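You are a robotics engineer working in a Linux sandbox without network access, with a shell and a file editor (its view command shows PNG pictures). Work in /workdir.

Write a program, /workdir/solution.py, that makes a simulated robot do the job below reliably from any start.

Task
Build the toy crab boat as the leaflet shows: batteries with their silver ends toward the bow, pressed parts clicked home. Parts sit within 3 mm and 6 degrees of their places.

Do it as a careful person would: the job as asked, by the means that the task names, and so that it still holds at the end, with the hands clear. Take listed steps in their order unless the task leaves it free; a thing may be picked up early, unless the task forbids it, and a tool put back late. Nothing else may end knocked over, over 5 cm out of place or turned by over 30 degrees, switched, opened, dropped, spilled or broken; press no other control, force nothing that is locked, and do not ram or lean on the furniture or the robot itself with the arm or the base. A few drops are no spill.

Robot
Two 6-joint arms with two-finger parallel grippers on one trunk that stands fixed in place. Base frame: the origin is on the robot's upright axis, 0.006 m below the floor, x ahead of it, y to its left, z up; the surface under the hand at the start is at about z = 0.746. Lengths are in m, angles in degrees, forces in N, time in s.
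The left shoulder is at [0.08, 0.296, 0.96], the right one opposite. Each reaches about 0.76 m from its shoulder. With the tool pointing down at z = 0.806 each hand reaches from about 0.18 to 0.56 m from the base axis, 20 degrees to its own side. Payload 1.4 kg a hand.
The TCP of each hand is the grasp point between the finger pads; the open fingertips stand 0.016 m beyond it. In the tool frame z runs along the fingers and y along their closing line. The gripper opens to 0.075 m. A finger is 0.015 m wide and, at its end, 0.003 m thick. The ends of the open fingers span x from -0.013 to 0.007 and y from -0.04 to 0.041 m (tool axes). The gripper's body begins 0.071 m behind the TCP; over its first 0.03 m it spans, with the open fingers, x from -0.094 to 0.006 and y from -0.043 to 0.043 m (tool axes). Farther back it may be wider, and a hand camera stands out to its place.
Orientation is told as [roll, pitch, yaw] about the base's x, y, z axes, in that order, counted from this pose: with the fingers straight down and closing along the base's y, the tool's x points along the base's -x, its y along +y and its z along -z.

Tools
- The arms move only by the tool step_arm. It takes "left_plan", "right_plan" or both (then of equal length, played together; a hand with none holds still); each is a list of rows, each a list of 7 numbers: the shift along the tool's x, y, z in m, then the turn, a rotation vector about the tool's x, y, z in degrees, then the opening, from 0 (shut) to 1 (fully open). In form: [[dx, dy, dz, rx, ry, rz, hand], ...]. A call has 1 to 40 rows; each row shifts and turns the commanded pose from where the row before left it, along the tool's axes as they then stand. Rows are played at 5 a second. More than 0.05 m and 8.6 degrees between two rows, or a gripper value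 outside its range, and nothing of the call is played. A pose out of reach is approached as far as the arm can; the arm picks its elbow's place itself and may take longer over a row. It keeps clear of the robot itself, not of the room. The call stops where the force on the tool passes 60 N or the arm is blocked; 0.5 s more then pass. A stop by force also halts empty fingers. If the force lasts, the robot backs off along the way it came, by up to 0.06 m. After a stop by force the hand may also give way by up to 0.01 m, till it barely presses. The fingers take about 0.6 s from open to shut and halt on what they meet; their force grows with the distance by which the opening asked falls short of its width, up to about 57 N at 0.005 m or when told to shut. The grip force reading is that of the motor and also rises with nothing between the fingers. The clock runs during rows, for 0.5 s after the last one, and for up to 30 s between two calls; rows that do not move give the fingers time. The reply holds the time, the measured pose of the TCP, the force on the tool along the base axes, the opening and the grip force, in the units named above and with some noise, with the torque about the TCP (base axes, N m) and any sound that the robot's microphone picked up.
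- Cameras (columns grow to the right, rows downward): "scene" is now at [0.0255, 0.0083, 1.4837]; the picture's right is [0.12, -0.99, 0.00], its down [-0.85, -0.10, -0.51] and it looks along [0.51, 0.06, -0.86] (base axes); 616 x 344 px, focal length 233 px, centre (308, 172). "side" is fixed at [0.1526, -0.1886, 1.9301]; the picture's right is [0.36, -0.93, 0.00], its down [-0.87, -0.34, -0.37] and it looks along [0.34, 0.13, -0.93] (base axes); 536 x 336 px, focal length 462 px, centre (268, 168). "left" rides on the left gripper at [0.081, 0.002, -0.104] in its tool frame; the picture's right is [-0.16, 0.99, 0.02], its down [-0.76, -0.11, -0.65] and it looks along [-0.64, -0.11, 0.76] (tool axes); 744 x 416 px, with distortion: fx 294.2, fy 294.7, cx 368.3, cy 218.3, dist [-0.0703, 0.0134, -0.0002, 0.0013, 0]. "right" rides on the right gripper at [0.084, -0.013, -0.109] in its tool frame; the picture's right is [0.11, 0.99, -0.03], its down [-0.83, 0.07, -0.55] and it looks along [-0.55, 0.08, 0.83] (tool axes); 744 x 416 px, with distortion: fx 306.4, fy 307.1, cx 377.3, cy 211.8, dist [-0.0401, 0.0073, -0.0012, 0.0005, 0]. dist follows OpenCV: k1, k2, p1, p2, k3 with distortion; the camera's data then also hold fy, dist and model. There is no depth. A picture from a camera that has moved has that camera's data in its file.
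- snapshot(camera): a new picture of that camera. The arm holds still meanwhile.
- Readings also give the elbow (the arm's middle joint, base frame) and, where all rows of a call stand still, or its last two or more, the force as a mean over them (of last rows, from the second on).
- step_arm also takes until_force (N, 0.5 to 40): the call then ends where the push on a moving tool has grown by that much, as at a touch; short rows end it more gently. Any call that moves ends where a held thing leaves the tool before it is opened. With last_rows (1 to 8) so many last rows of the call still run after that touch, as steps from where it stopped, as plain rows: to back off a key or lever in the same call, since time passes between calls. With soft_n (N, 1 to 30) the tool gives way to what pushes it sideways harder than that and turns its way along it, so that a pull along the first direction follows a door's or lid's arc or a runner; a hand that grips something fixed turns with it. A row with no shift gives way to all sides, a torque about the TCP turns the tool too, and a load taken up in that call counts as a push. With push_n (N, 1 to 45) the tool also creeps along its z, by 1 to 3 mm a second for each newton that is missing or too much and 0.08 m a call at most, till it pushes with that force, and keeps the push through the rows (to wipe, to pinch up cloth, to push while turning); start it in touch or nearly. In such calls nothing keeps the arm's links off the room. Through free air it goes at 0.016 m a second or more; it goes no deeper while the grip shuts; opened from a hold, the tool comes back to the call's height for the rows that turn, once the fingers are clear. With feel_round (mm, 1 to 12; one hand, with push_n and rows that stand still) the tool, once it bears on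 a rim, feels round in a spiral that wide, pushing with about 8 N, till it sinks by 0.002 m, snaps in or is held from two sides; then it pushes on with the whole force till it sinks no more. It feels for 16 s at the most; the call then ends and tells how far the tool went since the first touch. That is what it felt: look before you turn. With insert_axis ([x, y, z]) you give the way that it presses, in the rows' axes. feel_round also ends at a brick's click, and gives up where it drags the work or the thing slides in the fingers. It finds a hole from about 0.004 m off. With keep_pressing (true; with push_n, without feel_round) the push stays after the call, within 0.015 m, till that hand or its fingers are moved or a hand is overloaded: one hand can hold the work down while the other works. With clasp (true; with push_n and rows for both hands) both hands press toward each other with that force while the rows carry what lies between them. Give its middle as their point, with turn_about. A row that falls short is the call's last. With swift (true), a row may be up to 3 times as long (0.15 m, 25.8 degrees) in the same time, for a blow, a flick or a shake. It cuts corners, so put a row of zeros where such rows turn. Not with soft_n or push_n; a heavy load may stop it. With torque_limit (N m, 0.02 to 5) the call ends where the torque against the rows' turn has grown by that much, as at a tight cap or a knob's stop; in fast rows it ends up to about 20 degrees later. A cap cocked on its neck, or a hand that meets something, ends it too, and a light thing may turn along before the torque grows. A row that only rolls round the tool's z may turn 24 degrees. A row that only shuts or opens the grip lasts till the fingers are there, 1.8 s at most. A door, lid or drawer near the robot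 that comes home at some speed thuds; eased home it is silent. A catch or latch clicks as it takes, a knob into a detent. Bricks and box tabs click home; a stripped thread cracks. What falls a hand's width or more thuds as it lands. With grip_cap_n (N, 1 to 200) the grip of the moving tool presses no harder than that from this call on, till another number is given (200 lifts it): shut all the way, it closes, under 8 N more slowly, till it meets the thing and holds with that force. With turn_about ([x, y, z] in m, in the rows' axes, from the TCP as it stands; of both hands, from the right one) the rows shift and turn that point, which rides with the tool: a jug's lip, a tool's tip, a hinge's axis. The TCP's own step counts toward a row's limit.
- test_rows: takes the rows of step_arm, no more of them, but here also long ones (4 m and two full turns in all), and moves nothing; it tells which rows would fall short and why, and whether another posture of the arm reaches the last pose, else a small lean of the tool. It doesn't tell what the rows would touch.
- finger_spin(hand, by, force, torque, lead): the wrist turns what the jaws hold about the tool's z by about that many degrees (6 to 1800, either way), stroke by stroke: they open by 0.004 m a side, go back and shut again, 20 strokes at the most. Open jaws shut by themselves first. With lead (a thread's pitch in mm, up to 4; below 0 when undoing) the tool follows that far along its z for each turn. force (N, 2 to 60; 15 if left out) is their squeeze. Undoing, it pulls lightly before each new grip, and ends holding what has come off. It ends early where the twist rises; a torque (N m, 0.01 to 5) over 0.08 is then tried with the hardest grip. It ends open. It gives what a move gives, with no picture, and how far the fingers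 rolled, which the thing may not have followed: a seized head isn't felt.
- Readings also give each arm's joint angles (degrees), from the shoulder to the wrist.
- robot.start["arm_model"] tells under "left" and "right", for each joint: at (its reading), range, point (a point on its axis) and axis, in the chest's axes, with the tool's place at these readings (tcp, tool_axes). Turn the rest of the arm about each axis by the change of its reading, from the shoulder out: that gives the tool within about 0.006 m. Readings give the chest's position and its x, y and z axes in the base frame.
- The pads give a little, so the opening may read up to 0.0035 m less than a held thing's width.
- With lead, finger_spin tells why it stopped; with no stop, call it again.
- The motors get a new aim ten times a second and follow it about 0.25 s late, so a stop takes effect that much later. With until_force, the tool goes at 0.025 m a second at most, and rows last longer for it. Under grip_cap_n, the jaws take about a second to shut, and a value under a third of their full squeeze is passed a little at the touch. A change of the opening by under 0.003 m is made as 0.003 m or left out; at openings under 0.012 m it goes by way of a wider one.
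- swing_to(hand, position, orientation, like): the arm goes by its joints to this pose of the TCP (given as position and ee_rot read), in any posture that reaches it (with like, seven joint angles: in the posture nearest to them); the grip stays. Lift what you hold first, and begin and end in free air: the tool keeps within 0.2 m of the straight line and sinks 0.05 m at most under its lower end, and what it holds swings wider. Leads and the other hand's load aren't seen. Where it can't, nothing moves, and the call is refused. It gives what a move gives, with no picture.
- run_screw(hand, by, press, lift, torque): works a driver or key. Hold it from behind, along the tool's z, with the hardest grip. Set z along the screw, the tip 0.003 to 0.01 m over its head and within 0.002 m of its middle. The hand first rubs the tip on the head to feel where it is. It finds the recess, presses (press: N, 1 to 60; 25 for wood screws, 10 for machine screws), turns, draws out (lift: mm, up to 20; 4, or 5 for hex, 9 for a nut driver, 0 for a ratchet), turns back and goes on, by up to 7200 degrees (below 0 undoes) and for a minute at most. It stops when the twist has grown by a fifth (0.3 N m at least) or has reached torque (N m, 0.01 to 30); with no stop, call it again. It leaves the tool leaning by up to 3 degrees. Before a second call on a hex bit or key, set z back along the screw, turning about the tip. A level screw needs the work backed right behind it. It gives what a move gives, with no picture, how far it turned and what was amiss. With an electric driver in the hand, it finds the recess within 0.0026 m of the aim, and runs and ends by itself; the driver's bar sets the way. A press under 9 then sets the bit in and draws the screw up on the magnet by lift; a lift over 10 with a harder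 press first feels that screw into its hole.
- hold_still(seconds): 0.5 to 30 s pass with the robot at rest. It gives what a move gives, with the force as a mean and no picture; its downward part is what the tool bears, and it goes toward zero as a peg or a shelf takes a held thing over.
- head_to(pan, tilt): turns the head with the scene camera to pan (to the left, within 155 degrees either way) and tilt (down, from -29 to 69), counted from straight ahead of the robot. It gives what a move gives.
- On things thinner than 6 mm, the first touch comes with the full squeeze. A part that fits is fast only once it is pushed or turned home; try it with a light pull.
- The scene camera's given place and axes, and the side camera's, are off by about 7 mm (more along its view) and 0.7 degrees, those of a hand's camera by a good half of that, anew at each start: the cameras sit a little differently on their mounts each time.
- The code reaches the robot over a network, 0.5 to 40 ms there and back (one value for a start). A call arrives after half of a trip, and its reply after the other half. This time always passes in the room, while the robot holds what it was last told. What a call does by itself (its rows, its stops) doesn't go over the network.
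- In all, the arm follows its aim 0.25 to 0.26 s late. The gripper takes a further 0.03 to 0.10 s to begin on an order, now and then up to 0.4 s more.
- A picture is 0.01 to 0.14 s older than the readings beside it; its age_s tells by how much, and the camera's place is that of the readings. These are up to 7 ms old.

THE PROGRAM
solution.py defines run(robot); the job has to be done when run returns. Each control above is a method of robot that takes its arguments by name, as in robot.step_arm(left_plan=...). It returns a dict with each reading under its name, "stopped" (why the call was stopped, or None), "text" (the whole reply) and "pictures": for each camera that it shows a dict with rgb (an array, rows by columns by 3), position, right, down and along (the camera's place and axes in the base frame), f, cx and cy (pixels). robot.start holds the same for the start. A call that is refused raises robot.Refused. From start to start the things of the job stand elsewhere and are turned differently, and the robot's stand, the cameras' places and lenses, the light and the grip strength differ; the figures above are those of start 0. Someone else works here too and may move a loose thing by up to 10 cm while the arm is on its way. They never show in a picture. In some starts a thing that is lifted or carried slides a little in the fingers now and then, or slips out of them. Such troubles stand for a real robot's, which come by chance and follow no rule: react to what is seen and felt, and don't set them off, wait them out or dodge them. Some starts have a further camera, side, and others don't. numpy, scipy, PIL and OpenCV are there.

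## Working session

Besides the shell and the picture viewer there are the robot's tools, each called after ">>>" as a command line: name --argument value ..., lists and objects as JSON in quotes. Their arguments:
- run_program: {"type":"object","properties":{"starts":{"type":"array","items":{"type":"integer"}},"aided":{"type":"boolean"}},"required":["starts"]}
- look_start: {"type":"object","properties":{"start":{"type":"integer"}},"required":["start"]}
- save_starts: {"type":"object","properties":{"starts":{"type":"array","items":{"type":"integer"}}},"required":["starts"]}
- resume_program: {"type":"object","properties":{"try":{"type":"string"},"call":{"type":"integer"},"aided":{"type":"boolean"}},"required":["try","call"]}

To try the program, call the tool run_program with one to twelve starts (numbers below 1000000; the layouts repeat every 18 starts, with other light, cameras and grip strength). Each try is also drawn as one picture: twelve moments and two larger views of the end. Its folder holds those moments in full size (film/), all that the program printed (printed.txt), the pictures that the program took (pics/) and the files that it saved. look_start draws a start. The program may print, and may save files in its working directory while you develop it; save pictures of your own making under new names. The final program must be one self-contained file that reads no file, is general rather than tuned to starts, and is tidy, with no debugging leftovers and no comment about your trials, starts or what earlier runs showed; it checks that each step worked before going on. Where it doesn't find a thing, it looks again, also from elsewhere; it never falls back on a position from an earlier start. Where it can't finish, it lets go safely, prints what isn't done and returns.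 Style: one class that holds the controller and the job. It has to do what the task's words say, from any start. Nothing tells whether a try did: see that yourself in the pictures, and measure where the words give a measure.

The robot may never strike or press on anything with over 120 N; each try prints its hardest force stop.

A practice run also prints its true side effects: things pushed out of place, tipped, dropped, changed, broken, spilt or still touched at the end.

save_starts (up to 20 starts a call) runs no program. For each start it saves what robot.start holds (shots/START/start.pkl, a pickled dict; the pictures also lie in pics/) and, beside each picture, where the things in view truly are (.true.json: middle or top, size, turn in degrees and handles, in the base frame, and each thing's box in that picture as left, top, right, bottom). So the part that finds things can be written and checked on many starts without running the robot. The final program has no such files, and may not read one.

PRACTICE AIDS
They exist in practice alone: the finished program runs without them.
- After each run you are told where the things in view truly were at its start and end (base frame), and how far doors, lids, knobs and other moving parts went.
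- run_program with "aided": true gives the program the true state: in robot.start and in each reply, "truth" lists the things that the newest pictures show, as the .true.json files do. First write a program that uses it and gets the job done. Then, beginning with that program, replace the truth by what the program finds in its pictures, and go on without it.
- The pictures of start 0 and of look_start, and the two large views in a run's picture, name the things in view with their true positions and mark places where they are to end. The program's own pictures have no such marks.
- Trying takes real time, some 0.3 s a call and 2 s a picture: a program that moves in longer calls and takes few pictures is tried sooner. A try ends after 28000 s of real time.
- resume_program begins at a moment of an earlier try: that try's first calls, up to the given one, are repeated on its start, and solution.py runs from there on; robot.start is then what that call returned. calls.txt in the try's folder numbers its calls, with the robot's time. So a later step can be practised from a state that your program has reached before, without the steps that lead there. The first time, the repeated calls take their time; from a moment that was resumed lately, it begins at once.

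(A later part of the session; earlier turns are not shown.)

```bash
cd /workdir; cat src/60_control.py src/62_look.py
```

```text
# ---------------------------------------------------------------- the controller and the job

PARKED = (40, -10, 90, 70, 0, 0)
FULL_OPENING = 75
PROBES = [(0, 0), (0, 0), (0.8, 0), (0, 0), (-0.4, 0.7), (-0.4, -0.7), (-1.5, 0), (0.8, 1.3), (0.8, -1.3)]
SWINGS = [side * way for way in range(12, 90, 14) for side in (1, -1)]
SURVEY = [(45, 20, 100, 80, -35, 55), (10, 40, 60, 75, -40, 85), (40, -5, 105, 70, -30, 105), (10, 10, 110, 50, -35, 105),
          (-45, 20, 85, 80, 35, 100), (-30, 15, 115, -10, 30, 105), (-25, 25, 90, 0, -5, 55), (-45, 30, 65, 80, 0, 10),
          (-15, 25, 95, 80, 40, -55), (-50, 10, 115, 60, 45, -85), (-30, -5, 130, 30, 45, -95), (15, -15, 130, 35, 30, -110),
          (15, 35, 80, 50, 40, -105), (15, 45, 55, 70, 30, -110), (-25, 40, 40, 80, -10, -80), (10, 35, 60, 80, 0, 0)]


class BoatBuilder:
    """Surveys the table, then fetches and fits the parts in the leaflet's order."""

    def __init__(self, robot):
        self.robot, self.rng = robot, np.random.default_rng(0)
        self.arms = {hand: Record(hand=hand, faults=FAULT_MEAN, asked=FULL_OPENING, held=None, grasp=None)
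                     for hand in SIDE}
        self.trunk, self.things = Record(mesh=TRUNK_MESH, pose=np.eye(4)), []
        self.top, self.scale, self.clicks = None, 1.0, 0
        self.read(robot.start)
        for arm in self.arms.values():
            arm.aim, arm.extra_lead = arm.joints, np.zeros((2, 6))
            arm.lens = new_view(robot.start["pictures"][arm.hand])

    # ------------------------------------------------------------ talking to the robot

    def listen(self, reply):
        self.clicks += len(re.findall(r"heard:.*(?:click|snap)", reply["text"]))

    def read(self, reply):
        """Takes in a reply; the tool's pose sharpens the rounded joint angles."""
        self.reply = reply
        self.listen(reply)
        for hand, arm in self.arms.items():
            given, side = np.array(reply[hand + "_joint angles"]), SIDE[hand]
            joints = (given[[0, 1, 3, 4, 5, 6]] - (0, 0, 0, 0, 90, 0)) * (-side, 1, 1, 1, side, side)
            rot = Rotation.from_euler("xyz", reply[hand + "_ee_rot"], degrees=True).as_matrix() @ TOOL[:3, :3]
            frames = arm_frames(arm_root(hand), joints)
            off = np.r_[1000 * np.array(reply[hand + "_position"]) - frames[6, :3, 3],
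                        six_of(pose(rot) @ inverse(frames[6]))[3:]]
            weight = np.repeat([1, 57], 3)
            rows = jacobian(frames, frames[6, :3, 3]) * weight[:, None]
            arm.joints = joints + np.linalg.solve(rows.T @ rows + np.eye(6), rows.T @ (off * weight))
            arm.opening, arm.squeeze = 1000 * reply[hand + "_opening"], reply[hand + "_grasp_force"]
            arm.force = np.array(reply[hand + "_contact_force"])

    def call(self, control, **arguments):
        """Tells whether the robot took the call."""
        try:
            self.read(getattr(self.robot, control)(**arguments))
        except self.robot.Refused:
            return False
        return True

    def swing(self, arm, joints):
        """Goes by the joints through free air; afterwards the arm's aim, which drifts over many rows, is known again."""
        tool = tool_pose(arm_root(arm.hand), joints)
        angles = Rotation.from_matrix(tool[:3, :3] @ TOOL[:3, :3]).as_euler("xyz", degrees=True)
        taken = self.call("swing_to", hand=arm.hand, position=(tool[:3, 3] / 1000).tolist(), orientation=angles.tolist())
        arm.aim = np.array(joints, float) if taken else arm.aim

    def play(self, arm, aims, **options):
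        """Gives the motors one aim after the other; tells whether all were played. A stop loses the aims of both arms."""
        aims = in_steps(np.vstack([arm.aim, aims]), 45, 8)
        for first in range(0, len(aims), 40):
            chunk = np.vstack([arm.aim, aims[first:first + 40]])
            tools = tool_pose(arm_root(arm.hand), chunk)
            steps = six_of(inverse(tools[:-1]) @ tools[1:])
            rows = np.c_[steps[:, :3] / 1000, np.degrees(steps[:, 3:]), np.full(len(steps), arm.asked / FULL_OPENING)]
            if not self.call("step_arm", **{arm.hand + "_plan": rows.tolist()}, **options):
                return False
            arm.aim = chunk[-1]
            if self.reply["stopped"] or "out of reach" in self.reply["text"]:
                for one in (arm, self.other(arm)):
                    one.aim = np.clip(one.joints, JOINT_LOW, JOINT_HIGH)
                    self.swing(one, one.aim)
                return False
        return True

    # ------------------------------------------------------------ moving

    def other(self, arm):
        return next(one for one in self.arms.values() if one is not arm)

    def posture(self, arm):
        """Where the arm's links truly stand."""
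        return true_joints(arm.joints, lean_of(arm.joints, arm.aim), arm.faults)

    def tool(self, arm):
        return tool_pose(arm.root, self.posture(arm))

    def aims_for(self, arm, postures, ways):
        """The aims that bring the links to postures, with the joints sliding the given ways."""
        joints = 2 * postures - true_joints(postures, 0.9 * ways, arm.faults)
        return joints + friction_lead(joints, ways)

    def glide(self, arm, postures, pace=40, **options):
        """Goes through postures at so many millimetres a row, leading each joint by its friction."""
        way = in_steps(np.vstack([self.posture(arm), postures]), pace / 8, min(pace / 5, 7) / 8)
        gone = np.arange(4, len(way) - 5, 8).tolist() + [max(len(way) - back, 0) for back in (4, 1, 1, 1)]
        way = np.vstack([self.posture(arm), way[gone]])
        ways, sliding = [], np.clip((arm.aim - arm.joints) / abs(friction_lead(arm.joints, 1)), -1, 1)
        for change in np.diff(way, axis=0):
            sliding = np.clip(sliding + change / 0.15, -1, 1)
            ways.append(sliding)
        return self.play(arm, self.aims_for(arm, way[1:], np.array(ways)), **options)

    def slide(self, arm, tool, pace=12, **options):
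        """Goes straight to a tool pose."""
        start = self.tool(arm)
        tools = start @ nudge(np.linspace(0, 1, 7)[1:, None] * six_of(inverse(start) @ tool))
        postures = np.clip(solve_arm(arm.root, tools), JOINT_LOW - 2 + arm.faults[0], JOINT_HIGH + 2 + arm.faults[0])
        return self.glide(arm, postures, pace, **options)

    def obstacles(self, arm, *without):
        """What an arm has to keep clear of."""
        return obstacles_of(self.others(arm.held, *without) + [self.trunk] + self.bodies_of(self.other(arm)))

    def bodies_of(self, arm, own=False):
        return arm_bodies(arm_frames(arm.root, self.posture(arm)), arm.opening, arm.mount, own)

    def scene(self):
        return [thing for thing in self.things if thing.pose is not None]

    def travel(self, arm, goal):
        """Goes round the obstacles to a posture; tells whether it got there."""
        way = find_way(arm, self.obstacles(arm), self.posture(arm), goal, max(arm.opening, arm.asked), self.rng)
        if way is None or not self.glide(arm, np.repeat(way[1:], 8, 0)[:-7], 30 if arm.held else 40):
            return False
        self.swing(arm, arm.aim)
        return True

    def resting_aim(self, arm):
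        """The aim nearest to the present one at which friction safely holds every joint."""
        share = np.full(6, 0.6)
        share[2] = np.clip(1 - 2.6 * elbow_jitter(arm.joints), 0, 0.6)
        return arm.joints + np.clip(arm.aim - arm.joints, *(friction_lead(arm.joints, way) for way in (-share, share)))

    def settle(self, arm, target, offset, allowed, tries=10):
        """Steps single joints till the tool's pose times offset is at target.

        allowed weighs the miss (shift and turn along the room's axes) so that a length of one is near enough.
        Joints stick and then jump, so the set of them is moved that is likeliest to end close."""
        jitter = elbow_jitter(arm.joints)
        least, noise = np.array([.15, .45, 1.5 * jitter, .35, .1, .12]), np.array([.08, .2, jitter, .17, .07, .09])
        for attempt in range(tries + 1):
            frames = arm_frames(arm.root, self.posture(arm))
            now = frames[6] @ offset
            miss = allowed @ np.r_[target[:3, 3] - now[:3, 3], six_of(target @ inverse(now))[3:]]
            if length(miss) < 1 + 0.06 * attempt or attempt == tries:
                return length(miss)
            effect = allowed @ jacobian(frames, now[:3, 3])
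            moving = np.array(list(itertools.product((0, 1), repeat=6))[1:])
            steps = np.linalg.pinv(np.concatenate([effect * moving[:, None], np.tile(np.eye(6) / 4, (63, 1, 1))], 1))
            steps = moving * (steps[..., :len(miss)] @ miss)
            steps = np.sign(steps) * np.maximum(abs(steps), least)
            cost = length(steps @ effect.T - miss) ** 2 + moving @ (length(effect.T) * noise) ** 2 / 3 + length(steps) ** 2 / 8
            change, before = steps[cost.argmin()], arm.joints
            way, side = np.sign(change), ((change > 0).astype(int), np.arange(6))
            lead, rest = friction_lead(before, way), friction_lead(before, 0)
            kept = self.resting_aim(arm) - before
            aim = before + np.where(way, change + lead + way * arm.extra_lead[side], kept)
            self.play(arm, [before + np.where(way, (lead + rest) / 2, kept), aim, aim])
            short = np.clip(way * (before + change - arm.joints), -0.4, 0.4)
            arm.extra_lead[side] = np.clip(arm.extra_lead[side] + short * np.minimum(0.4, 0.07 / noise), -0.4, 0.8)
    # ------------------------------------------------------------ looking

    def snapshot(self, arm):
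        """A picture from an arm's camera, with the state of both arms."""
        reply = self.robot.snapshot(camera=arm.hand)
        self.listen(reply)
        view = new_view(reply["pictures"][arm.hand])
        view.hand, view.arms = arm.hand, dict(zip(self.arms, copies(self.arms.values())))
        return view

    def look(self, arm):
        """A picture from an arm's camera, with the pose that the calibrated arm gives it."""
        view = self.snapshot(arm)
        frames = arm_frames(arm.root, self.posture(arm))
        view.pose = frames[6] @ arm.mount
        outward = np.r_[unit((frames[3] - frames[1])[:3, 3]) @ view.pose[:3, :3], 0, 0, 0] * reach_doubt(arm.joints)
        view.slack = np.diag(np.repeat([0.7, 0.002], 3) ** 2) + np.outer(outward, outward)
        view.robot = [body for one in self.arms.values() for body in self.bodies_of(one, one is arm)]
        view.white, view.odds = arm.white, arm.odds
        return view

    def park(self, arm):
        """Takes an arm out of the way; the other one goes first if it has to."""
        for one in (arm, self.other(arm), arm):
            parked = mirrored(one.hand, PARKED)
            if not one.held and (abs(self.posture(one) - parked).max() < 6 or self.travel(one, parked)) and one is arm:
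                return

    def others(self, *without):
        return [thing for thing in self.scene() if not among(thing, without)]

    def look_at(self, points, part, count, distance, views=()):
        """Adds so many pictures of the points to the views, from different sides; the part hides nothing."""
        views = list(views)
        arm = min((arm for arm in self.arms.values() if not arm.held), key=lambda arm: length(points.mean(0) - arm.root[:3, 3]))
        arm.asked = 0
        self.park(self.other(arm))
        for _ in range(count):
            plan = plan_view(arm, points, self.others(part), self.obstacles(arm), [view.pose[:3, 3] for view in views],
                             distance, self.rng)
            if plan.posture is not None and self.travel(arm, plan.posture):
                views.append(self.look(arm))
        return views

    def close_views(self, part, views=()):
        """Makes up two close pictures of a part."""
        points = carry(part.pose, surface_points(part.mesh, 24)[0])
        return self.look_at(points, part, 2 - len(views), 120 + part.mesh.radius, views) if len(views) < 2 else views

    def spots_round(self, part, middle, reach, spacing):
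        """Places within reach of a point on which a part could lie."""
        spots = grid(middle - reach, middle + reach, spacing).reshape(-1, 3)
        spots = spots[inside(self.top, spots) > 0]
        spots[:, 2], owners = ground_under(spots, self.others(part))
        return spots[np.array([thing.kind != "leaflet" for thing in self.others(part)] + [True])[owners]]

    def search(self, part, views, middle, reach):
        """Seeks a part within reach of a point, however it may lie."""
        scene, spots = self.others(part), self.spots_round(part, middle, reach, 12 if part.kind in BIG else 4)
        for view in views:
            index_colours(view, self.top, scene)
        found = []
        for rests, count, lean in ((part.rests[:2], 8, 0), (part.rests, 20, 10)):
            if not found or found[0].score < 0.52:
                found += filter(None, [find_thing(views, part, spots, scene, rests, self.rng, count, lean)])
        return max(found, key=lambda one: one.score, default=None)

    def inspect(self, part, place):
        """Takes two close looks at a place where a part may lie, and fits the part to them."""
        part.pose = place
        views = self.close_views(part)
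        if (abs(carry(inverse(self.named("hull").pose), place[:3, 3])[:2]) < (230, 70)).all():
            self.see_boat(views, part)
        found = best_mimic(views, part, fitted(views, part, place, self.others(part), 4), self.others(part), 4)
        if found.score < 0.55:
            rival = self.search(part, views, carry(place, part.mesh.middle), 14)
            found = rival if rival and rival.score > found.score + 0.08 else found
        mistakable = part.kind == "ballast" or carry(found.pose, part.mesh.corners)[:, 2].min() > 3
        part.pose, part.sure = found.pose, found.score > (0.45 if mistakable else 0.36)
        return views

    def locate(self, part):
        """Looks where a part should be, then round that place, and at last all over the table."""
        place, views = part.pose, []
        middle = self.named("hull").pose[:3, 3] + 100 * X if place is None else carry(place, part.mesh.middle)
        if place is not None:
            views = self.inspect(part, place)
        cells = grid((300, -600), (750, 650), 200).reshape(-1, 3)
        for cell, reach in [(middle, 50), (middle, 140)] + [(cell, 120) for cell in cells[length(cells - middle).argsort()]]:
            spots = self.spots_round(part, cell, reach, reach / 6) + 6 * Z
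            if part.sure or len(spots) < 20:
                continue
            part.pose, views = place, views[-4:]
            for _ in range(1 if reach < 100 else 3):
                unseen = ~view_ranks(views[-2:], spots, self.others(part), 2).any(0) if views else []
                views = self.look_at(spots[unseen] if np.sum(unseen) > 8 else spots, part, 1, 130 + reach / 2, views)
            found = self.search(part, views, cell, reach)
            views += self.inspect(part, found.pose) if found else []
        part.pose = part.pose if part.sure else place
        return part.sure

    def see_boat(self, views, part):
        """Fits the boat, which slides on its slipway, to pictures that were taken for a part."""
        boat = [thing for thing in self.others(part) if thing.fitted]
        hull = boat[0]
        for _ in range(3):
            cameras, places, fits = [view.pose for view in views], np.array([thing.pose for thing in boat]), []
            for ahead in (0, -7, 7):
                place_all(views + boat, [*cameras, *pose(at=ahead * hull.pose[:3, 0]) @ places])
                movers = camera_movers(views) + [(boat, upright_spread(hull.pose, 4, 0.2, 0.2, 1))]
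                fit = fit_edges(views, self.scene() + [TABLE], boat, movers, (20, 12, 6), lights=LIGHTS)
                fits.append((fit.scores @ fit.counts / (fit.counts.sum() + 60), [one.pose for one in views + boat]))
            score, best = max(fits, key=lambda fit: fit[0])
            place_all(views + boat, best if score > 0.25 else [*cameras, *places])
            if apart(hull.pose, places[0])[0] < 4:
                break

    def refit(self, part, views, spread, base=None, held=False):
        """Fits a part to new pictures, and with it the boat, by the base that the part goes on.

        A held part rides with the first view."""
        bodies, movers = [part], camera_movers(views) + [([part], spread)]
        if held:
            movers[0][0].append(part)
        if base:
            bodies.append(base)
            boat = [thing for thing in self.others(part) if thing.fitted]
            movers.append((boat, upright_spread(boat[0].pose, 1, 0.3, 0.3, 0.5)))
        focus = None if part.kind in BIG else carry(part.pose, part.mesh.middle * (1, 1, 0))
        raised = carry(part.pose, part.mesh.corners)[:, 2].min() > 3
        reaches = (18, 10, 5, 3)[bool(base) or all(np.trace(view.slack) < 4 for view in views):]
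        return fit_edges(views, self.scene() + [TABLE], bodies, movers, reaches, focus=focus, lights=LIGHTS[:4 if raised else 1])

    def best_fit(self, part, views, guesses, base, held=False, more=(), enough=0):
        """Fits a part from each guess, which is a doubt, a pose and its spread, and from more while none is good enough.

        The part, the views and the boat stay as the best fit leaves them."""
        movers, fits = views + self.scene(), []
        before = [one.pose for one in movers]
        for doubt, place, spread in [*guesses, *more]:
            if len(fits) < len(guesses) or max(fit.score for fit in fits) < enough:
                place_all(movers + [part], before + [place])
                score = self.refit(part, views, spread, base, held).scores[0]
                fits.append(Record(score=score - doubt, doubt=doubt, places=[one.pose for one in movers]))
        best = max(fits, key=lambda fit: fit.score)
        place_all(movers, best.places)
        return best
```

```bash
cd /workdir; cat src/64_handle.py
```

```text
    # ------------------------------------------------------------ taking and leaving parts

    def set_fingers(self, arm, opening, **options):
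        arm.asked = opening
        self.play(arm, [arm.aim] * 4, **options)

    def holding(self, arm):
        """Whether the hand still has its part; keeps the part's pose up to date."""
        part = arm.held
        if part:
            part.pose = self.tool(arm) @ arm.grasp
            if arm.opening < min(arm.width - 4, 2.5):
                lowest = carry(part.pose, part.mesh.corners)[:, 2].min()
                part.pose = shift(z=ground_under(part.pose[None, :3, 3], self.others(part))[0][0] - lowest) @ part.pose
                part.sure, arm.held = False, None
        return bool(arm.held)

    def let_go(self, arm):
        """Opens the hand as wide as leaves it most room, and draws it back along its fingers."""
        self.holding(arm)
        arm.held = None
        way, obstacles = self.tool(arm) @ shift(z=[0, -8, -25, -BACK_OFF]), self.obstacles(arm)
        openings = np.clip(arm.width + np.array([24, 18, 12, 8, 5]), arm.opening + 5, FULL_OPENING)
        rooms = [ball_room(obstacles, way, hand_balls(arm, opening), 10, False).min() for opening in openings]
        self.set_fingers(arm, openings[np.argmax(rooms)])
        self.slide(arm, shift(z=2) @ self.tool(arm) @ shift(z=-BACK_OFF))

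    def sight(self, arm, part):
        """Fits a part to a picture of the hand that is about to touch it, unless it is hidden there.

        Gives its pose as that arm reckons it, and how well it fits."""
        view, known = self.look(arm), part.pose
        reckoned = view.pose
        fit = self.refit(part, [view], upright_spread(known, 2, 0.7, 0.7, 4))
        if fit.counts[0] < 25:
            part.pose = known
            return known, 1
        return reckoned @ inverse(view.pose) @ part.pose, fit.scores[0]

    def reach(self, arm, tool, loose=1, pace=12):
        """Goes straight to a tool pose, and settles the pads there."""
        if apart(tool, self.tool(arm))[0] > 4:
            self.slide(arm, tool, pace)
        self.settle(arm, tool @ PAD, PAD, np.diag([1, 1, 1, 40, 40, 40]) / loose, 5)

    def approach(self, part, move, side):
        """Takes the hand to its place at a part from one side; gives the part's pose in the hand, or None."""
        arm, start = move.arm, part.pose
        self.park(self.other(arm))
        arm.asked = move.opening
        if not self.travel(arm, solve_arm(arm.root, pose(at=BACK_OFF * side) @ start @ move.grip)):
            return None
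        reckoned, score = self.sight(arm, part)
        far, turned = apart(part.pose @ move.grip, start @ move.grip)
        if score < 0.27 or far > 8 or turned > 12:
            part.pose, part.sure = start, False
            return None
        for back, loose in ((16, 2.5), (0, 1), (0, 1)):
            if not back and reach_doubt(arm.joints) > 1:
                reckoned = self.sight(arm, part)[0]
            self.reach(arm, pose(at=back * side) @ reckoned @ move.grip, loose)
        return inverse(self.tool(arm)) @ reckoned

    def pick(self, part, move):
        """Takes a part as planned and lifts it; tells whether the hand has it."""
        arm, grasp = move.arm, self.approach(part, move, -(part.pose @ move.grip)[:3, 2])
        if grasp is None:
            return False
        self.set_fingers(arm, 0, grip_cap_n=40)
        if move.centre is not None:
            line, centre = grasp[:3, :3] @ move.grip[:3, 1], carry(grasp, move.centre)
            grasp = pose(at=centre * (1, 0, 1)) @ nudge([0, 0, 0, *np.cross(line, Y)]) @ pose(at=-centre) @ grasp
        arm.held, arm.grasp, arm.first_grasp, arm.width, arm.match = part, grasp, grasp, move.width, 1
        if self.holding(arm) and (move.centre is None or -4.5 < arm.opening - move.width < 2.5):
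            self.slide(arm, shift(z=LIFT) @ self.tool(arm))
            if self.holding(arm):
                return True
        part.sure = False
        self.let_go(arm)
        return False

    def see_grasp(self, arm, views, base=None):
        """Sees how the held part lies in the hand, whose own picture is the first; tells whether the part showed.

        A part that has slid between the pads is sought along them."""
        part, tool = arm.held, views[0].pose @ inverse(arm.mount)

        def guesses(doubt, grasps):
            return [(doubt, tool @ grasp, grasp_spread(part.mesh, grasp) / (1 if doubt else 5)) for grasp in grasps]

        likely = guesses(0, [arm.first_grasp]) + guesses(0.05, [arm.grasp])
        if base and arm.match == 1:
            likely += guesses(0.12, arm.grasp @ part.mimics)
        slides = PAD @ nudge(self.rng.normal(size=(20, 6)) * (4, 0, 4, 0, 0.2, 0)) @ inverse(PAD) @ arm.grasp
        fit = self.best_fit(part, views, likely, base, True, guesses(0.12, slides), np.clip(0.8 * arm.match, 0.2, 0.3))
        arm.grasp, arm.match = arm.mount @ inverse(views[0].pose) @ part.pose, fit.score
        arm.first_grasp = arm.grasp if fit.doubt else arm.first_grasp
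        return fit.score > 0.15

    def push(self, arm, point, forces, aim=None):
        """Leans on a point that the hand touches with one force after the other, on top of an aim."""
        levers = np.degrees(jacobian(arm_frames(arm.root, self.posture(arm)), point)[:3]) / 1000
        aims = (arm.joints if aim is None else aim) + np.array(forces) @ levers / STIFFNESS
        allowed = apart(tool_pose(arm.root, aims), tool_pose(arm.root, arm.joints))[0] < MOST_LEAD
        return self.play(arm, np.clip([arm.aim, *aims[allowed]], JOINT_LOW - 3, JOINT_HIGH + 3))

    def set_down(self, arm, goal):
        """Puts the held part on the table."""
        part = arm.held
        if self.travel(arm, solve_arm(arm.root, shift(z=LIFT) @ goal @ inverse(arm.grasp))) and self.holding(arm):
            planned = goal @ inverse(arm.grasp)
            self.see_grasp(arm, [self.look(arm)])
            if apart(planned @ arm.grasp, goal)[1] > 8:
                goal = shift(z=-carry(planned @ arm.grasp, part.mesh.corners)[:, 2].min()) @ planned @ arm.grasp
            self.slide(arm, shift(z=5) @ goal @ inverse(arm.grasp))
            self.settle(arm, shift(z=5) @ goal, arm.grasp, np.diag([.2, .2, .4, 50, 50, 10]), 4)
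            self.slide(arm, shift(z=-2) @ goal @ inverse(arm.grasp), 4)
            self.push(arm, goal[:3, 3], [0 * Z])
            if self.holding(arm):
                self.let_go(arm)
                part.pose = levelled(part, part.pose)

    def rake(self, part, move):
        """Slides a part over the table with the shut fingers."""
        arm = move.arm
        if self.approach(part, move, Z) is not None:
            tools = pose(at=np.linspace(0, move.stroke, 8) - 7 * Z) @ self.tool(arm)
            self.glide(arm, solve_arm(arm.root, tools), 3)
            self.slide(arm, shift(z=LIFT) @ self.tool(arm))
            part.pose, part.sure = pose(at=0.7 * move.stroke) @ part.pose, False

    # ------------------------------------------------------------ putting parts in

    def line_up(self, arm, step):
        """Sees the held part and its seat with both cameras; gives the seat as this arm reckons it, or None."""
        views = [self.look(arm), self.look(self.other(arm))]
        reckoned = views[0].pose
        if not self.holding(arm):
            return None
        self.see_boat(views, arm.held)
        seen, seat = self.see_grasp(arm, views, self.named(step.base)), self.seat_of(arm.held, step)
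        return reckoned @ inverse(views[0].pose) @ seat if seen and apart(seat, arm.held.pose)[1] < 25 else None

    def shoulder_arc(self, arm, point, rise):
        """The turn of the shoulder that raises a point by so much: its degrees and its pose."""
        frames = arm_frames(arm.root, self.posture(arm))
        degrees = rise / jacobian(frames, point)[2, 1]
        return degrees, frames[1] @ turn(Y, degrees) @ inverse(frames[1])

    def hover(self, arm, mouth, loose):
        """Settles the held part where the shoulder alone will take it down into its seat's mouth."""
        over = self.shoulder_arc(arm, mouth[:3, 3], 5)[1] @ mouth
        drift = (over - mouth)[:2, 3] / 5
        swing = max(arm.held.mesh.radius * (arm.held.kind != "mast"), 15) / 0.5
        allowed = np.diag([1 / 0.4, 1 / 0.4, 1 / 2.5, max(swing / 3, 30), max(swing / 3, 30), swing]) / loose
        allowed[:2, 2] = -drift * allowed[0, 0]
        return self.settle(arm, over, arm.grasp, allowed)

    def height_over(self, arm, seat):
        return (self.tool(arm) @ arm.grasp - seat)[2, 3]

    def bow(self, arm, point, rise):
        """Raises or lowers a point by the shoulder alone, so that the other joints stay stuck where they are."""
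        shoulder, degrees = np.eye(6)[1], self.shoulder_arc(arm, point, rise)[0]
        lead = friction_lead(arm.joints, np.sign(degrees))[1]
        start = self.resting_aim(arm) * (1 - shoulder) + arm.joints * shoulder
        self.play(arm, start + np.outer(lead + degrees * np.array([0, .25, .5, .75, 1, 1]), shoulder))

    def insert(self, arm, step, seat):
        """Lowers the held part from over its seat; tells whether it went in."""
        entry, point = step.entry * self.scale, seat[:3, 3]
        self.bow(arm, point, entry - 4 - self.height_over(arm, seat))
        if self.height_over(arm, seat) > entry - 2:
            self.push(arm, point, np.outer([1, 2, 2], -Z), arm.aim)
        if step.drop + 2 < self.height_over(arm, seat) < entry - 1.5:
            self.slide(arm, shift(z=step.drop - self.height_over(arm, seat)) @ self.tool(arm), 3)
        if step.drop + 1 < self.height_over(arm, seat) < entry - 1.5 and not len(step.press):
            self.press_home(arm, (3,))
        return self.height_over(arm, seat) < entry - 1.5 or self.clicks > 0

    def press_home(self, arm, forces):
        """Presses down harder and harder, leaning a little the hand's way, till something clicks."""
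        frames = arm_frames(arm.root, self.posture(arm))
        point = carry(frames[6], FINGERTIP)
        lean = unit(point - frames[3, :3, 3]) * (1, 1, 0)
        way, aim, last = lean * min(1, 0.18 / length(lean)) - Z, arm.aim, 0
        for force in forces:
            if not self.clicks:
                if not self.push(arm, point, np.outer([*np.linspace(last, force, 4)[1:], force], way), aim):
                    return
                last = force
        self.push(arm, point, np.outer(np.linspace(last, 0, 5)[1:], way), aim)

    def watch(self, arm, goal, entry, eyes):
        """Takes the other hand's camera to where it sees the held part go to its goal, and adds that place to the eyes."""
        part, watcher, tool = arm.held, self.other(arm), goal @ inverse(arm.grasp)
        worker = [arm_bodies(arm_frames(arm.root, solve_arm(arm.root, place)), arm.opening, arm.mount, False)
                  for place in (shift(z=entry) @ tool, tool, tool @ shift(z=-BACK_OFF))]
        points = carry(shift(z=[0, entry + 5]) @ goal, surface_points(part.mesh, 40)[0]).reshape(-1, 3)
        watcher.asked = 0
        plan = plan_view(watcher, points, self.others(part) + worker[0], obstacles_of(sum(worker, self.scene() + [self.trunk])),
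                         [(tool @ arm.mount)[:3, 3]] + eyes[-1:], 130 + 80 * (part.kind in BIG), self.rng)
        if plan.posture is not None and self.travel(watcher, plan.posture):
            eyes.append((self.tool(watcher) @ watcher.mount)[:3, 3])

    def thread(self, arm, step, goal):
        """Lines the held part up and lowers it, again and again a little aside, till it goes in; tells whether it did."""
        entry, obstacles, eyes = step.entry * self.scale, obstacles_of(self.others(arm.held)), []
        for attempt, aside in enumerate(PROBES):
            if attempt % 3 == 0 and self.holding(arm):
                self.watch(arm, goal, entry, eyes)
            for loose in (2, 1, 1, 1)[attempt > 0:]:
                seat, was = self.line_up(arm, step), self.tool(arm)
                if seat is None or not self.fits_in(arm, shift(z=step.drop + np.array([2, entry])) @ seat, obstacles):
                    return False
                miss = self.hover(arm, shift(*aside, entry - 0.5) @ seat, loose)
                if loose == 1 and miss < 2 and apart(was, self.tool(arm))[0] * reach_doubt(arm.joints) < 4:
                    break
            if self.holding(arm) and self.insert(arm, step, seat):
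                return self.holding(arm)
            self.bow(arm, seat[:3, 3], 5)
        return False

    def seat(self, part, step, move):
        """Takes the held part to its seat, with the other hand's camera watching, and puts it in."""
        arm, entry, goal = move.arm, step.entry * self.scale, shift(z=-step.drop) @ move.goal
        if not (self.travel(arm, solve_arm(arm.root, shift(z=entry + 25) @ move.goal @ move.grip)) and self.holding(arm)):
            return
        self.slide(arm, shift(z=entry + 14) @ goal @ inverse(arm.grasp))
        if not self.thread(arm, step, goal):
            self.slide(arm, shift(z=20) @ self.tool(arm))
            self.park(self.other(arm))
            return
        eyes = [arm, self.other(arm)]
        if len(step.press) and not self.clicks:
            self.park(eyes.pop())
            self.press_home(arm, (3, 7, 12, 18))
        self.push(arm, goal[:3, 3], [-Z])
        self.let_go(arm)
        self.check_seat(part, step, [self.look(one) for one in eyes])

    def fits_in(self, arm, places, obstacles):
        """Whether the hand reaches, and has room, with its part in all of these places."""
        tools = places @ inverse(arm.grasp)
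        return (joint_room(solve_arm(arm.root, tools) - arm.faults[0]).min() > -3
                and ball_room(obstacles, tools, hand_balls(arm, arm.opening), 1).min() > -1)

    def tamp(self, part, step):
        """Presses a part that lies in its seat with the shut fingers, till it clicks."""
        for point in self.scale * step.press:
            if part.clicked or not self.engaged(part, step):
                return
            point = carry(inverse(self.seat_of(part, step)) @ self.goal_of(step), point)
            obstacles = obstacles_of(self.scene() + [self.trunk])
            move = cheapest(plan_tamp(arm, part, point, obstacles, self.rng) for arm in self.arms.values())
            if move:
                if self.approach(part, move, Z) is not None:
                    self.bow(move.arm, carry(part.pose, point), -5)
                    self.press_home(move.arm, (4, 10, 17, 25, 33, 40, 47))
                    self.slide(move.arm, shift(z=BACK_OFF) @ self.tool(move.arm))
                self.check_seat(part, step, [self.look(move.arm)])

    def swivel(self, part, step):
        """Turns a part on its peg: the fingers lead it loosely by a flat and then shut on it; tells whether they could."""
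        flat = Record(twins=AS_IT_IS, axis=None, grips=grips_of(part, self.scale, self.arms["left"], FLATS))
        obstacles = obstacles_of(self.others(part) + [self.trunk])
        for share in (1, 0.5):
            goal = part.pose @ turn(Z, share * heading((inverse(part.pose) @ self.seat_of(part, step))[:3, 0]))
            move = best_move(self.arms.values(), flat, part.pose, goal[None], 0, obstacles)
            grasp = self.approach(part, move, -(part.pose @ move.grip)[:3, 2]) if move else None
            if grasp is not None:
                arm, swing = move.arm, turn(Z, heading((inverse(part.pose) @ goal)[:3, 0]))
                tool, arm.width, part.pose = self.tool(arm) @ grasp @ swing @ move.grip, move.width, part.pose @ swing
                self.set_fingers(arm, move.width + 8)
                self.reach(arm, tool, 0.7, 4)
                self.set_fingers(arm, 0, grip_cap_n=10)
                self.let_go(arm)
                self.check_seat(part, step, [self.look(arm)])
                return True
        return False

    def check_seat(self, part, step, views=()):
        """Sees how a part lies at its seat; it counts as seated unless another pose fits the pictures clearly better."""
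        part.clicked = len(step.press) > 0 and self.clicks > 0
        views = views if part.clicked else self.close_views(part, views)
        self.see_boat(views, part)
        seat, swivels = self.seat_of(part, step), part.kind in FLATS
        snug, loose = (upright_spread(seat, *spread) + swivel_spread(part.mesh, 0 * Z, Z, 8 * swivels)
                       for spread in ((0.5, 0.4, 0.5, 1), (2, 3, 6, 6)))
        guesses = [(0, seat, snug)] + [(0.02, seat @ turn(Z, way), snug) for way in SWINGS if swivels]
        guesses += [(0.07, shift(z=rise) @ seat, loose) for rise in (0, step.entry / 2) if not part.clicked]
        part.sure = self.best_fit(part, views, guesses, self.named(step.base)).score > 0.25 or part.clicked
        part.pose = self.seat_of(part, step) if part.clicked else part.pose
```

```bash
cd /workdir; cat src/66_job.py src/63_survey.py
```

```text
    # ------------------------------------------------------------ choosing moves

    def named(self, kind):
        return next(thing for thing in self.things if thing.kind == kind)

    def goal_of(self, step):
        """Where a step's part sits in the boat."""
        base = self.named(step.base)
        place = base.pose if base.fitted else self.goal_of(next(one for one in STEPS if one.kind == step.base))
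        return place @ pose(at=self.scale * step.at)

    def seat_of(self, part, step):
        """Of the poses that look like the goal, the one nearest to the part's."""
        seats = self.goal_of(step) @ lookalikes(part, 1)
        return seats[apart(seats, part.pose)[1].argmin()]

    def seated(self, part, step):
        middle = pose(at=part.mesh.middle)
        far, turned = apart(part.pose @ middle, self.seat_of(part, step) @ middle)
        return far < 2.2 and turned < (3 if part.kind in FLATS else 4)

    def engaged(self, part, step):
        """Whether a part has begun to go in all round, so that it can be pressed home."""
        off = carry(part.pose, part.mesh.corners) - carry(self.seat_of(part, step), part.mesh.corners)
        return length(off.mean(0)[:2]) < 5 and length(off).max() < 10 and off[:, 2].max() < step.entry * self.scale - 0.5

    def on_peg(self, part, step):
        goal = self.goal_of(step)
        return part.kind in FLATS and apart(part.pose, goal)[0] < 2.5 and angle(part.pose[:3, 2], goal[:3, 2]) < 4

    def errand(self, part, step):
        """What the planning of a part's way to its seat needs."""
        part.grips = part.grips or grips_of(part, self.scale, self.arms["left"])
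        return Record(part=part, goals=shift(z=step.drop) @ self.goal_of(step) @ lookalikes(part, 10), rise=step.entry + 25,
                      obstacles=obstacles_of(self.others(part) + [self.trunk]))

    def plan_direct(self, errand, start, limit=np.inf):
        return best_move(self.arms.values(), errand.part, start, errand.goals, errand.rise, errand.obstacles, limit)

    def onward_costs(self, errand, stops):
        """About what it costs to go on to the seat from each stop."""
        costs = link_costs(self.arms.values(), errand.part, stops, errand.goals, errand.rise, errand.obstacles)
        return np.minimum(costs, 100 + length(stops[:, :2, 3] - (380, 0)) / 20)

    def plan_stop(self, errand, limit=np.inf):
        """A move to a free place on the table from which the part can go on, if it costs less than limit."""
        arms, part, obstacles = self.arms.values(), errand.part, errand.obstacles
        starts = part.pose @ lookalikes(part, 10)
        lying = angle(starts[:, None, 2, :3], part.rests[:, 2, :3]).min(0).argmin()
        stops = free_stops(part, part.rests[sorted({0, lying})], self.top, obstacles, self.rng, 200)
        toward, onward = link_costs(arms, part, stops, starts, LIFT, obstacles), self.onward_costs(errand, stops)
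        if onward.min() < 100 < min((toward + onward).min(), limit):
            onward = np.minimum(onward + 100, 100 + link_costs(arms, part, stops, stops[onward < 100], LIFT, obstacles))
        crowd = np.maximum(110 - obstacles[1].query(stops[:, :3, 3] + 90 * Z)[0], 0) / 20
        total, best, tried = toward + onward, None, 0
        for number in np.argsort(total + crowd):
            if tried >= (6 if limit < 100 else 30) or not total[number] < limit:
                break
            first, tried = best_move(arms, part, part.pose, stops[number] @ lookalikes(part, 10), LIFT, obstacles, limit), tried + 1
            if first:
                second = onward[number] < 100 and self.plan_direct(errand, first.goal, limit - first.cost)
                cost = first.cost + (second.cost if second else max(onward[number], 100))
                if cost < limit:
                    best, limit = first, cost
        return best

    def free_stop(self, errand, arm, start, grip):
        """A free place on the table where an arm can leave a part, lying as at start, that it holds by this grip."""
        part = errand.part
        middle = carry(start, part.mesh.middle)
        rest = shift(-middle[0], -middle[1], -carry(start, part.mesh.corners)[:, 2].min()) @ start
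        stops = free_stops(part, rest[None], self.top, errand.obstacles, self.rng, 1500)
        tools = stops @ grip
        cost = posture_cost(arm, np.array([tools, shift(z=LIFT) @ tools, tools @ shift(z=-BACK_OFF)])).max(0)
        cost[ball_room(errand.obstacles, shift(z=8) @ tools, hand_balls(arm, 60, True), 6) < 2] = np.inf
        kept = np.flatnonzero(np.isfinite(cost))[:150]
        return stops[kept[(cost[kept] + self.onward_costs(errand, stops[kept])).argmin()]] if len(kept) else None

    def plan_fetch(self, errand):
        """A move by a rough grip to a free place on the table."""
        move = cheapest(plan_snatch(arm, errand.part, errand.obstacles, self.rng) for arm in self.arms.values())
        if move:
            move.goal = self.free_stop(errand, move.arm, errand.part.pose, move.grip)
        return move if move and move.goal is not None else None

    # ------------------------------------------------------------ the job

    def advance(self, part, step, may_seat=True):
        """Makes the best next move with a part: to its seat, to a handier place, or a stroke; tells whether there was one."""
        errand, start = self.errand(part, step), part.pose
        move = direct = may_seat and self.plan_direct(errand, start)
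        if not direct or direct.cost > 18:
            move = self.plan_stop(errand, 1.15 * direct.cost if direct else np.inf) or direct or self.plan_fetch(errand)
        if not move:
            move = cheapest(plan_rake(arm, part, self.top, errand.obstacles, self.rng) for arm in self.arms.values())
            if move:
                self.rake(part, move)
            return bool(move)
        arm = move.arm
        if self.pick(part, move):
            self.seat(part, step, move) if move is direct else self.set_down(arm, move.goal)
        for _ in range(3):
            if self.holding(arm):
                stop = self.free_stop(errand, arm, start @ move.grip @ arm.grasp, inverse(arm.grasp))
                self.set_down(arm, start if stop is None else stop)
                part.sure = False
        if move.centre is None:
            part.sure = False
        else:
            far, turned = apart(part.grips.tools, move.hold)
            part.grips.costs += 1.5 * (far < 12) * (turned < 20)
        return not arm.held

    def fetch(self, part):
        """Brings a part to a handier place ahead of its turn."""
        step = next(step for step in STEPS if step.kind == part.kind)
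        return (part.sure or self.locate(part)) and self.advance(part, step, False) and (part.sure or self.locate(part))

    def loose_parts(self):
        return [thing for thing in self.scene() if thing.kind in HOLDS and thing.kind not in BIG and not thing.fitted]

    def make_room(self, part):
        """Takes away the nearest loose part that may be in the way of another; tells whether it did."""
        near = sorted(self.loose_parts(), key=lambda thing: apart(thing.pose, part.pose)[0])
        return any(self.fetch(thing) for thing in near if 0 < apart(thing.pose, part.pose)[0] < 130 + part.mesh.radius)

    def gather(self):
        """Fetches the parts that would lie out of reach behind the finished boat."""
        boat = [new_thing(step.kind, self.scale, self.goal_of(step)) for step in STEPS]
        keel = carry(self.named("hull").pose, np.outer(np.linspace(-180, 180, 19), X))
        for _ in range(3):
            for part in sorted(self.loose_parts(), key=lambda thing: -length(thing.pose[:3, 3] - keel[9])):
                shoulder = min((arm.root for arm in self.arms.values()), key=lambda root: apart(root, part.pose)[0])
                line = np.linspace(part.pose[:2, 3], shoulder[:2, 3], 30)[3:]
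                if length(line[:, None] - keel[:, :2]).min() < 90:
                    part.grips = part.grips or grips_of(part, self.scale, self.arms["left"])
                    obstacles = obstacles_of(self.others(part) + boat)
                    if not best_move(self.arms.values(), part, part.pose, part.pose[None], LIFT, obstacles, 24):
                        self.fetch(part)

    def fit_part(self, part, step):
        """Does one step of the leaflet; whatever goes wrong, it looks and goes on from what it sees."""
        self.clicks = nudged = stuck = 0
        for _ in range(18):
            if stuck == 3 or any(arm.held for arm in self.arms.values()) or not (part.sure or self.locate(part)):
                break
            if self.seated(part, step) and (self.clicks or not len(step.press)):
                part.fitted = True
                break
            nudged += 1
            if nudged < 4 and len(step.press) and self.engaged(part, step):
                self.tamp(part, step)
            elif not (nudged < 6 and self.on_peg(part, step) and self.swivel(part, step)):
                nudged = 0
                if not self.advance(part, step):
                    if stuck:
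                        self.make_room(part)
                    part.sure, stuck = False, stuck + 1
        return part.fitted

    def review(self):
        """Sees that the parts that swivel have not been turned by the later steps; gives those that it can't set right."""
        undone = []
        for step in STEPS:
            if step.kind in FLATS:
                part = self.named(step.kind)
                part.fitted = False
                self.check_seat(part, step)
                undone += [] if self.fit_part(part, step) else [step]
        return undone

    def explore(self):
        """Calibrates the arms and finds the kit; tells whether the hull and the deck were found."""
        for _ in range(3):
            views = self.survey()
            self.find_table(views, self.calibrate(views))
            if self.find_big_things(views):
                self.find_parts(views)
                return True
        return False

    def assemble(self, steps):
        """Does the steps one after the other; gives those that are left undone."""
        for number, step in enumerate(steps):
            if step.kind == "deck":
                self.gather()
            spare = [thing for thing in self.things if thing.kind == step.kind and not thing.fitted]
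            if not self.fit_part(max(spare, key=lambda thing: thing.sure), step):
                return steps[number:]
        return self.review()

    def build(self):
        """Does the whole job and leaves the hands clear of it."""
        undone = self.assemble(STEPS) if self.explore() else STEPS
        for arm in self.arms.values():
            if self.holding(arm):
                self.slide(arm, shift(z=-2 * LIFT) @ self.tool(arm), until_force=15)
                self.let_go(arm)
            self.park(arm)
        print("Not fitted: " + ", ".join(step.kind for step in undone) if undone else "The boat is built.")


def run(robot):
    BoatBuilder(robot).build()
    # ------------------------------------------------------------ the survey

    def survey(self):
        """Pictures of the table from many postures of both arms."""
        views, self.things, self.trunk.pose = [], [], np.eye(4)
        for arm in self.arms.values():
            self.swing(arm, mirrored(arm.hand, PARKED))
            self.set_fingers(arm, 0)
        for arm in self.arms.values():
            for posture in mirrored(arm.hand, SURVEY):
                self.play(arm, [posture] * 4)
                views.append(self.snapshot(arm))
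            self.play(arm, [mirrored(arm.hand, PARKED)])
        return views

    def calibrate(self, views):
        """Finds the faults of both arms and the true poses of the pictures; gives the places of the marks in them."""
        own = [[view for view in views if view.hand == hand] for hand in self.arms]
        joints, aims = (np.array([[vars(view.arms[view.hand])[key] for view in some] for some in own]) for key in ("joints", "aim"))
        mounts = [nudge(six_of(inverse(tool_pose(arm_root(hand), read)) @ [view.pose for view in some]).mean(0))
                  for hand, read, some in zip(self.arms, joints, own)]

        def predict(faults):
            return np.vstack([tool_pose(arm_root(hand) @ nudge(fault[4]), true_joints(read, lean_of(read, aim), fault))
                              @ mount @ nudge(fault[3])
                              for hand, fault, read, aim, mount in zip(self.arms, faults.reshape(2, -1, 6), joints, aims, mounts)])

        marks = [find_marks(view, mask) for some in own for mask in [finger_mask(some)] for view in some]
        faults, cameras, marks = bundle_adjust(track_marks(views, marks), predict)
        for arm, fault, mount in zip(self.arms.values(), faults, mounts):
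            for state in [arm] + [view.arms[arm.hand] for view in views]:
                state.faults, state.root, state.mount = fault, arm_root(arm.hand) @ nudge(fault[4]), mount @ nudge(fault[3])
        for view, camera in zip(views, cameras):
            view.pose, view.slack = camera, np.diag(np.repeat([0.2, 0.0006], 3) ** 2)
            view.robot = [body for state in view.arms.values() for body in self.bodies_of(state, state.hand == view.hand)]
        return marks

    def level_by(self, plane, views):
        """Counts all places from a plane."""
        back = inverse(plane)
        for one in views + [body for view in views for body in view.robot] + self.scene() + [self.trunk]:
            one.pose = back @ one.pose
        for arm in self.arms.values():
            arm.root = back @ arm.root

    def find_table(self, views, marks):
        """Finds the table's height, colour and outline, and the leaflet that stands on it."""
        plane = plane_pose(marks[(abs(marks - (520, -50, 750)) < (230, 520, 45)).all(1)], 0.04)
        self.level_by(plane, views)
        for arm in self.arms.values():
            own = [view for view in views if view.hand == arm.hand]
            arm.white = table_white(own)
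            arm.odds = paint_odds(arm.white)
            for view in own:
                view.white, view.odds = arm.white, arm.odds
        self.top = find_table_top(views)
        self.things = list(filter(None, [find_leaflet(carry(inverse(plane), marks), self.rng)]))

    def find_big_things(self, views):
        """Finds the hull on its slipway, the deck and the rack, and by them the kit's size; tells whether it did."""
        self.scale = 1.0
        for kinds, stretch in ((["hull on slipway", "hull", "slipway"], 0.06), (["deck"] * 2, 0.02), (["rack"] * 2, 1e-6)):
            thing, scene = new_thing(kinds[0], self.scale), self.scene()
            for view in views:
                index_colours(view, self.top, scene)
            spots = open_spots(views, self.top, scene, self.top.min(0), (800, self.top[:, 1].max()), 12)
            found = find_thing(views, thing, spots, scene, thing.rests[:1], self.rng, stretch=stretch)
            if not found:
                return thing.kind == "rack"
            self.scale *= found.grown
            self.things += [new_thing(kind, self.scale, found.pose) for kind in kinds[1:]]
        feet = [carry(thing.pose, oblong(160, 60, 0)) for thing in self.things if thing.kind in BIG]
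        self.level_by(plane_pose(np.vstack(feet), 0.5), views)
        return True

    def find_parts(self, views):
        """Finds the small parts, first as they mostly lie and then in any way; those that don't show have no pose."""
        scene = self.scene()
        parts = [new_thing(kind, self.scale) for kind in DESIGNS for step in STEPS if step.kind == kind != "deck"]
        self.things += parts
        for view in views:
            index_colours(view, self.top, scene)
        spots = open_spots(views, self.top, scene, self.top.min(0), (850, self.top[:, 1].max()), 4)
        for thorough, part in itertools.product((False, True), parts):
            rests = part.rests if thorough else part.rests[:DESIGNS[part.kind].usual]
            found = part.pose is None and find_thing(views, part, spots, self.scene(), rests, self.rng, 8 + 16 * thorough)
            if found and (thorough or found.score > 0.45):
                part.pose, part.sure = found.pose, found.score > 0.45
                for view in views:
                    covered = silhouette(view, [part])
                    view.code[covered], view.grain[covered] = 3 * len(SHADES), 0
                filled = np.vstack([surface_points(part.mesh, 600)[0] * (share, share, 1) for share in (1, 0.6, 0.2)])
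                spots = spots[cKDTree(carry(part.pose, filled) * (1, 1, 0.3)).query(spots)[0] > 6]
        feet = [corners[corners[:, 2].argmin()] for part in parts if part.sure for corners in [carry(part.pose, part.mesh.corners)]]
        feet += [carry(thing.pose, oblong(160, 60, 0))[::2] for thing in self.things if thing.kind in BIG]
        self.level_by(plane_pose(np.vstack(feet), 0.45), views)
```

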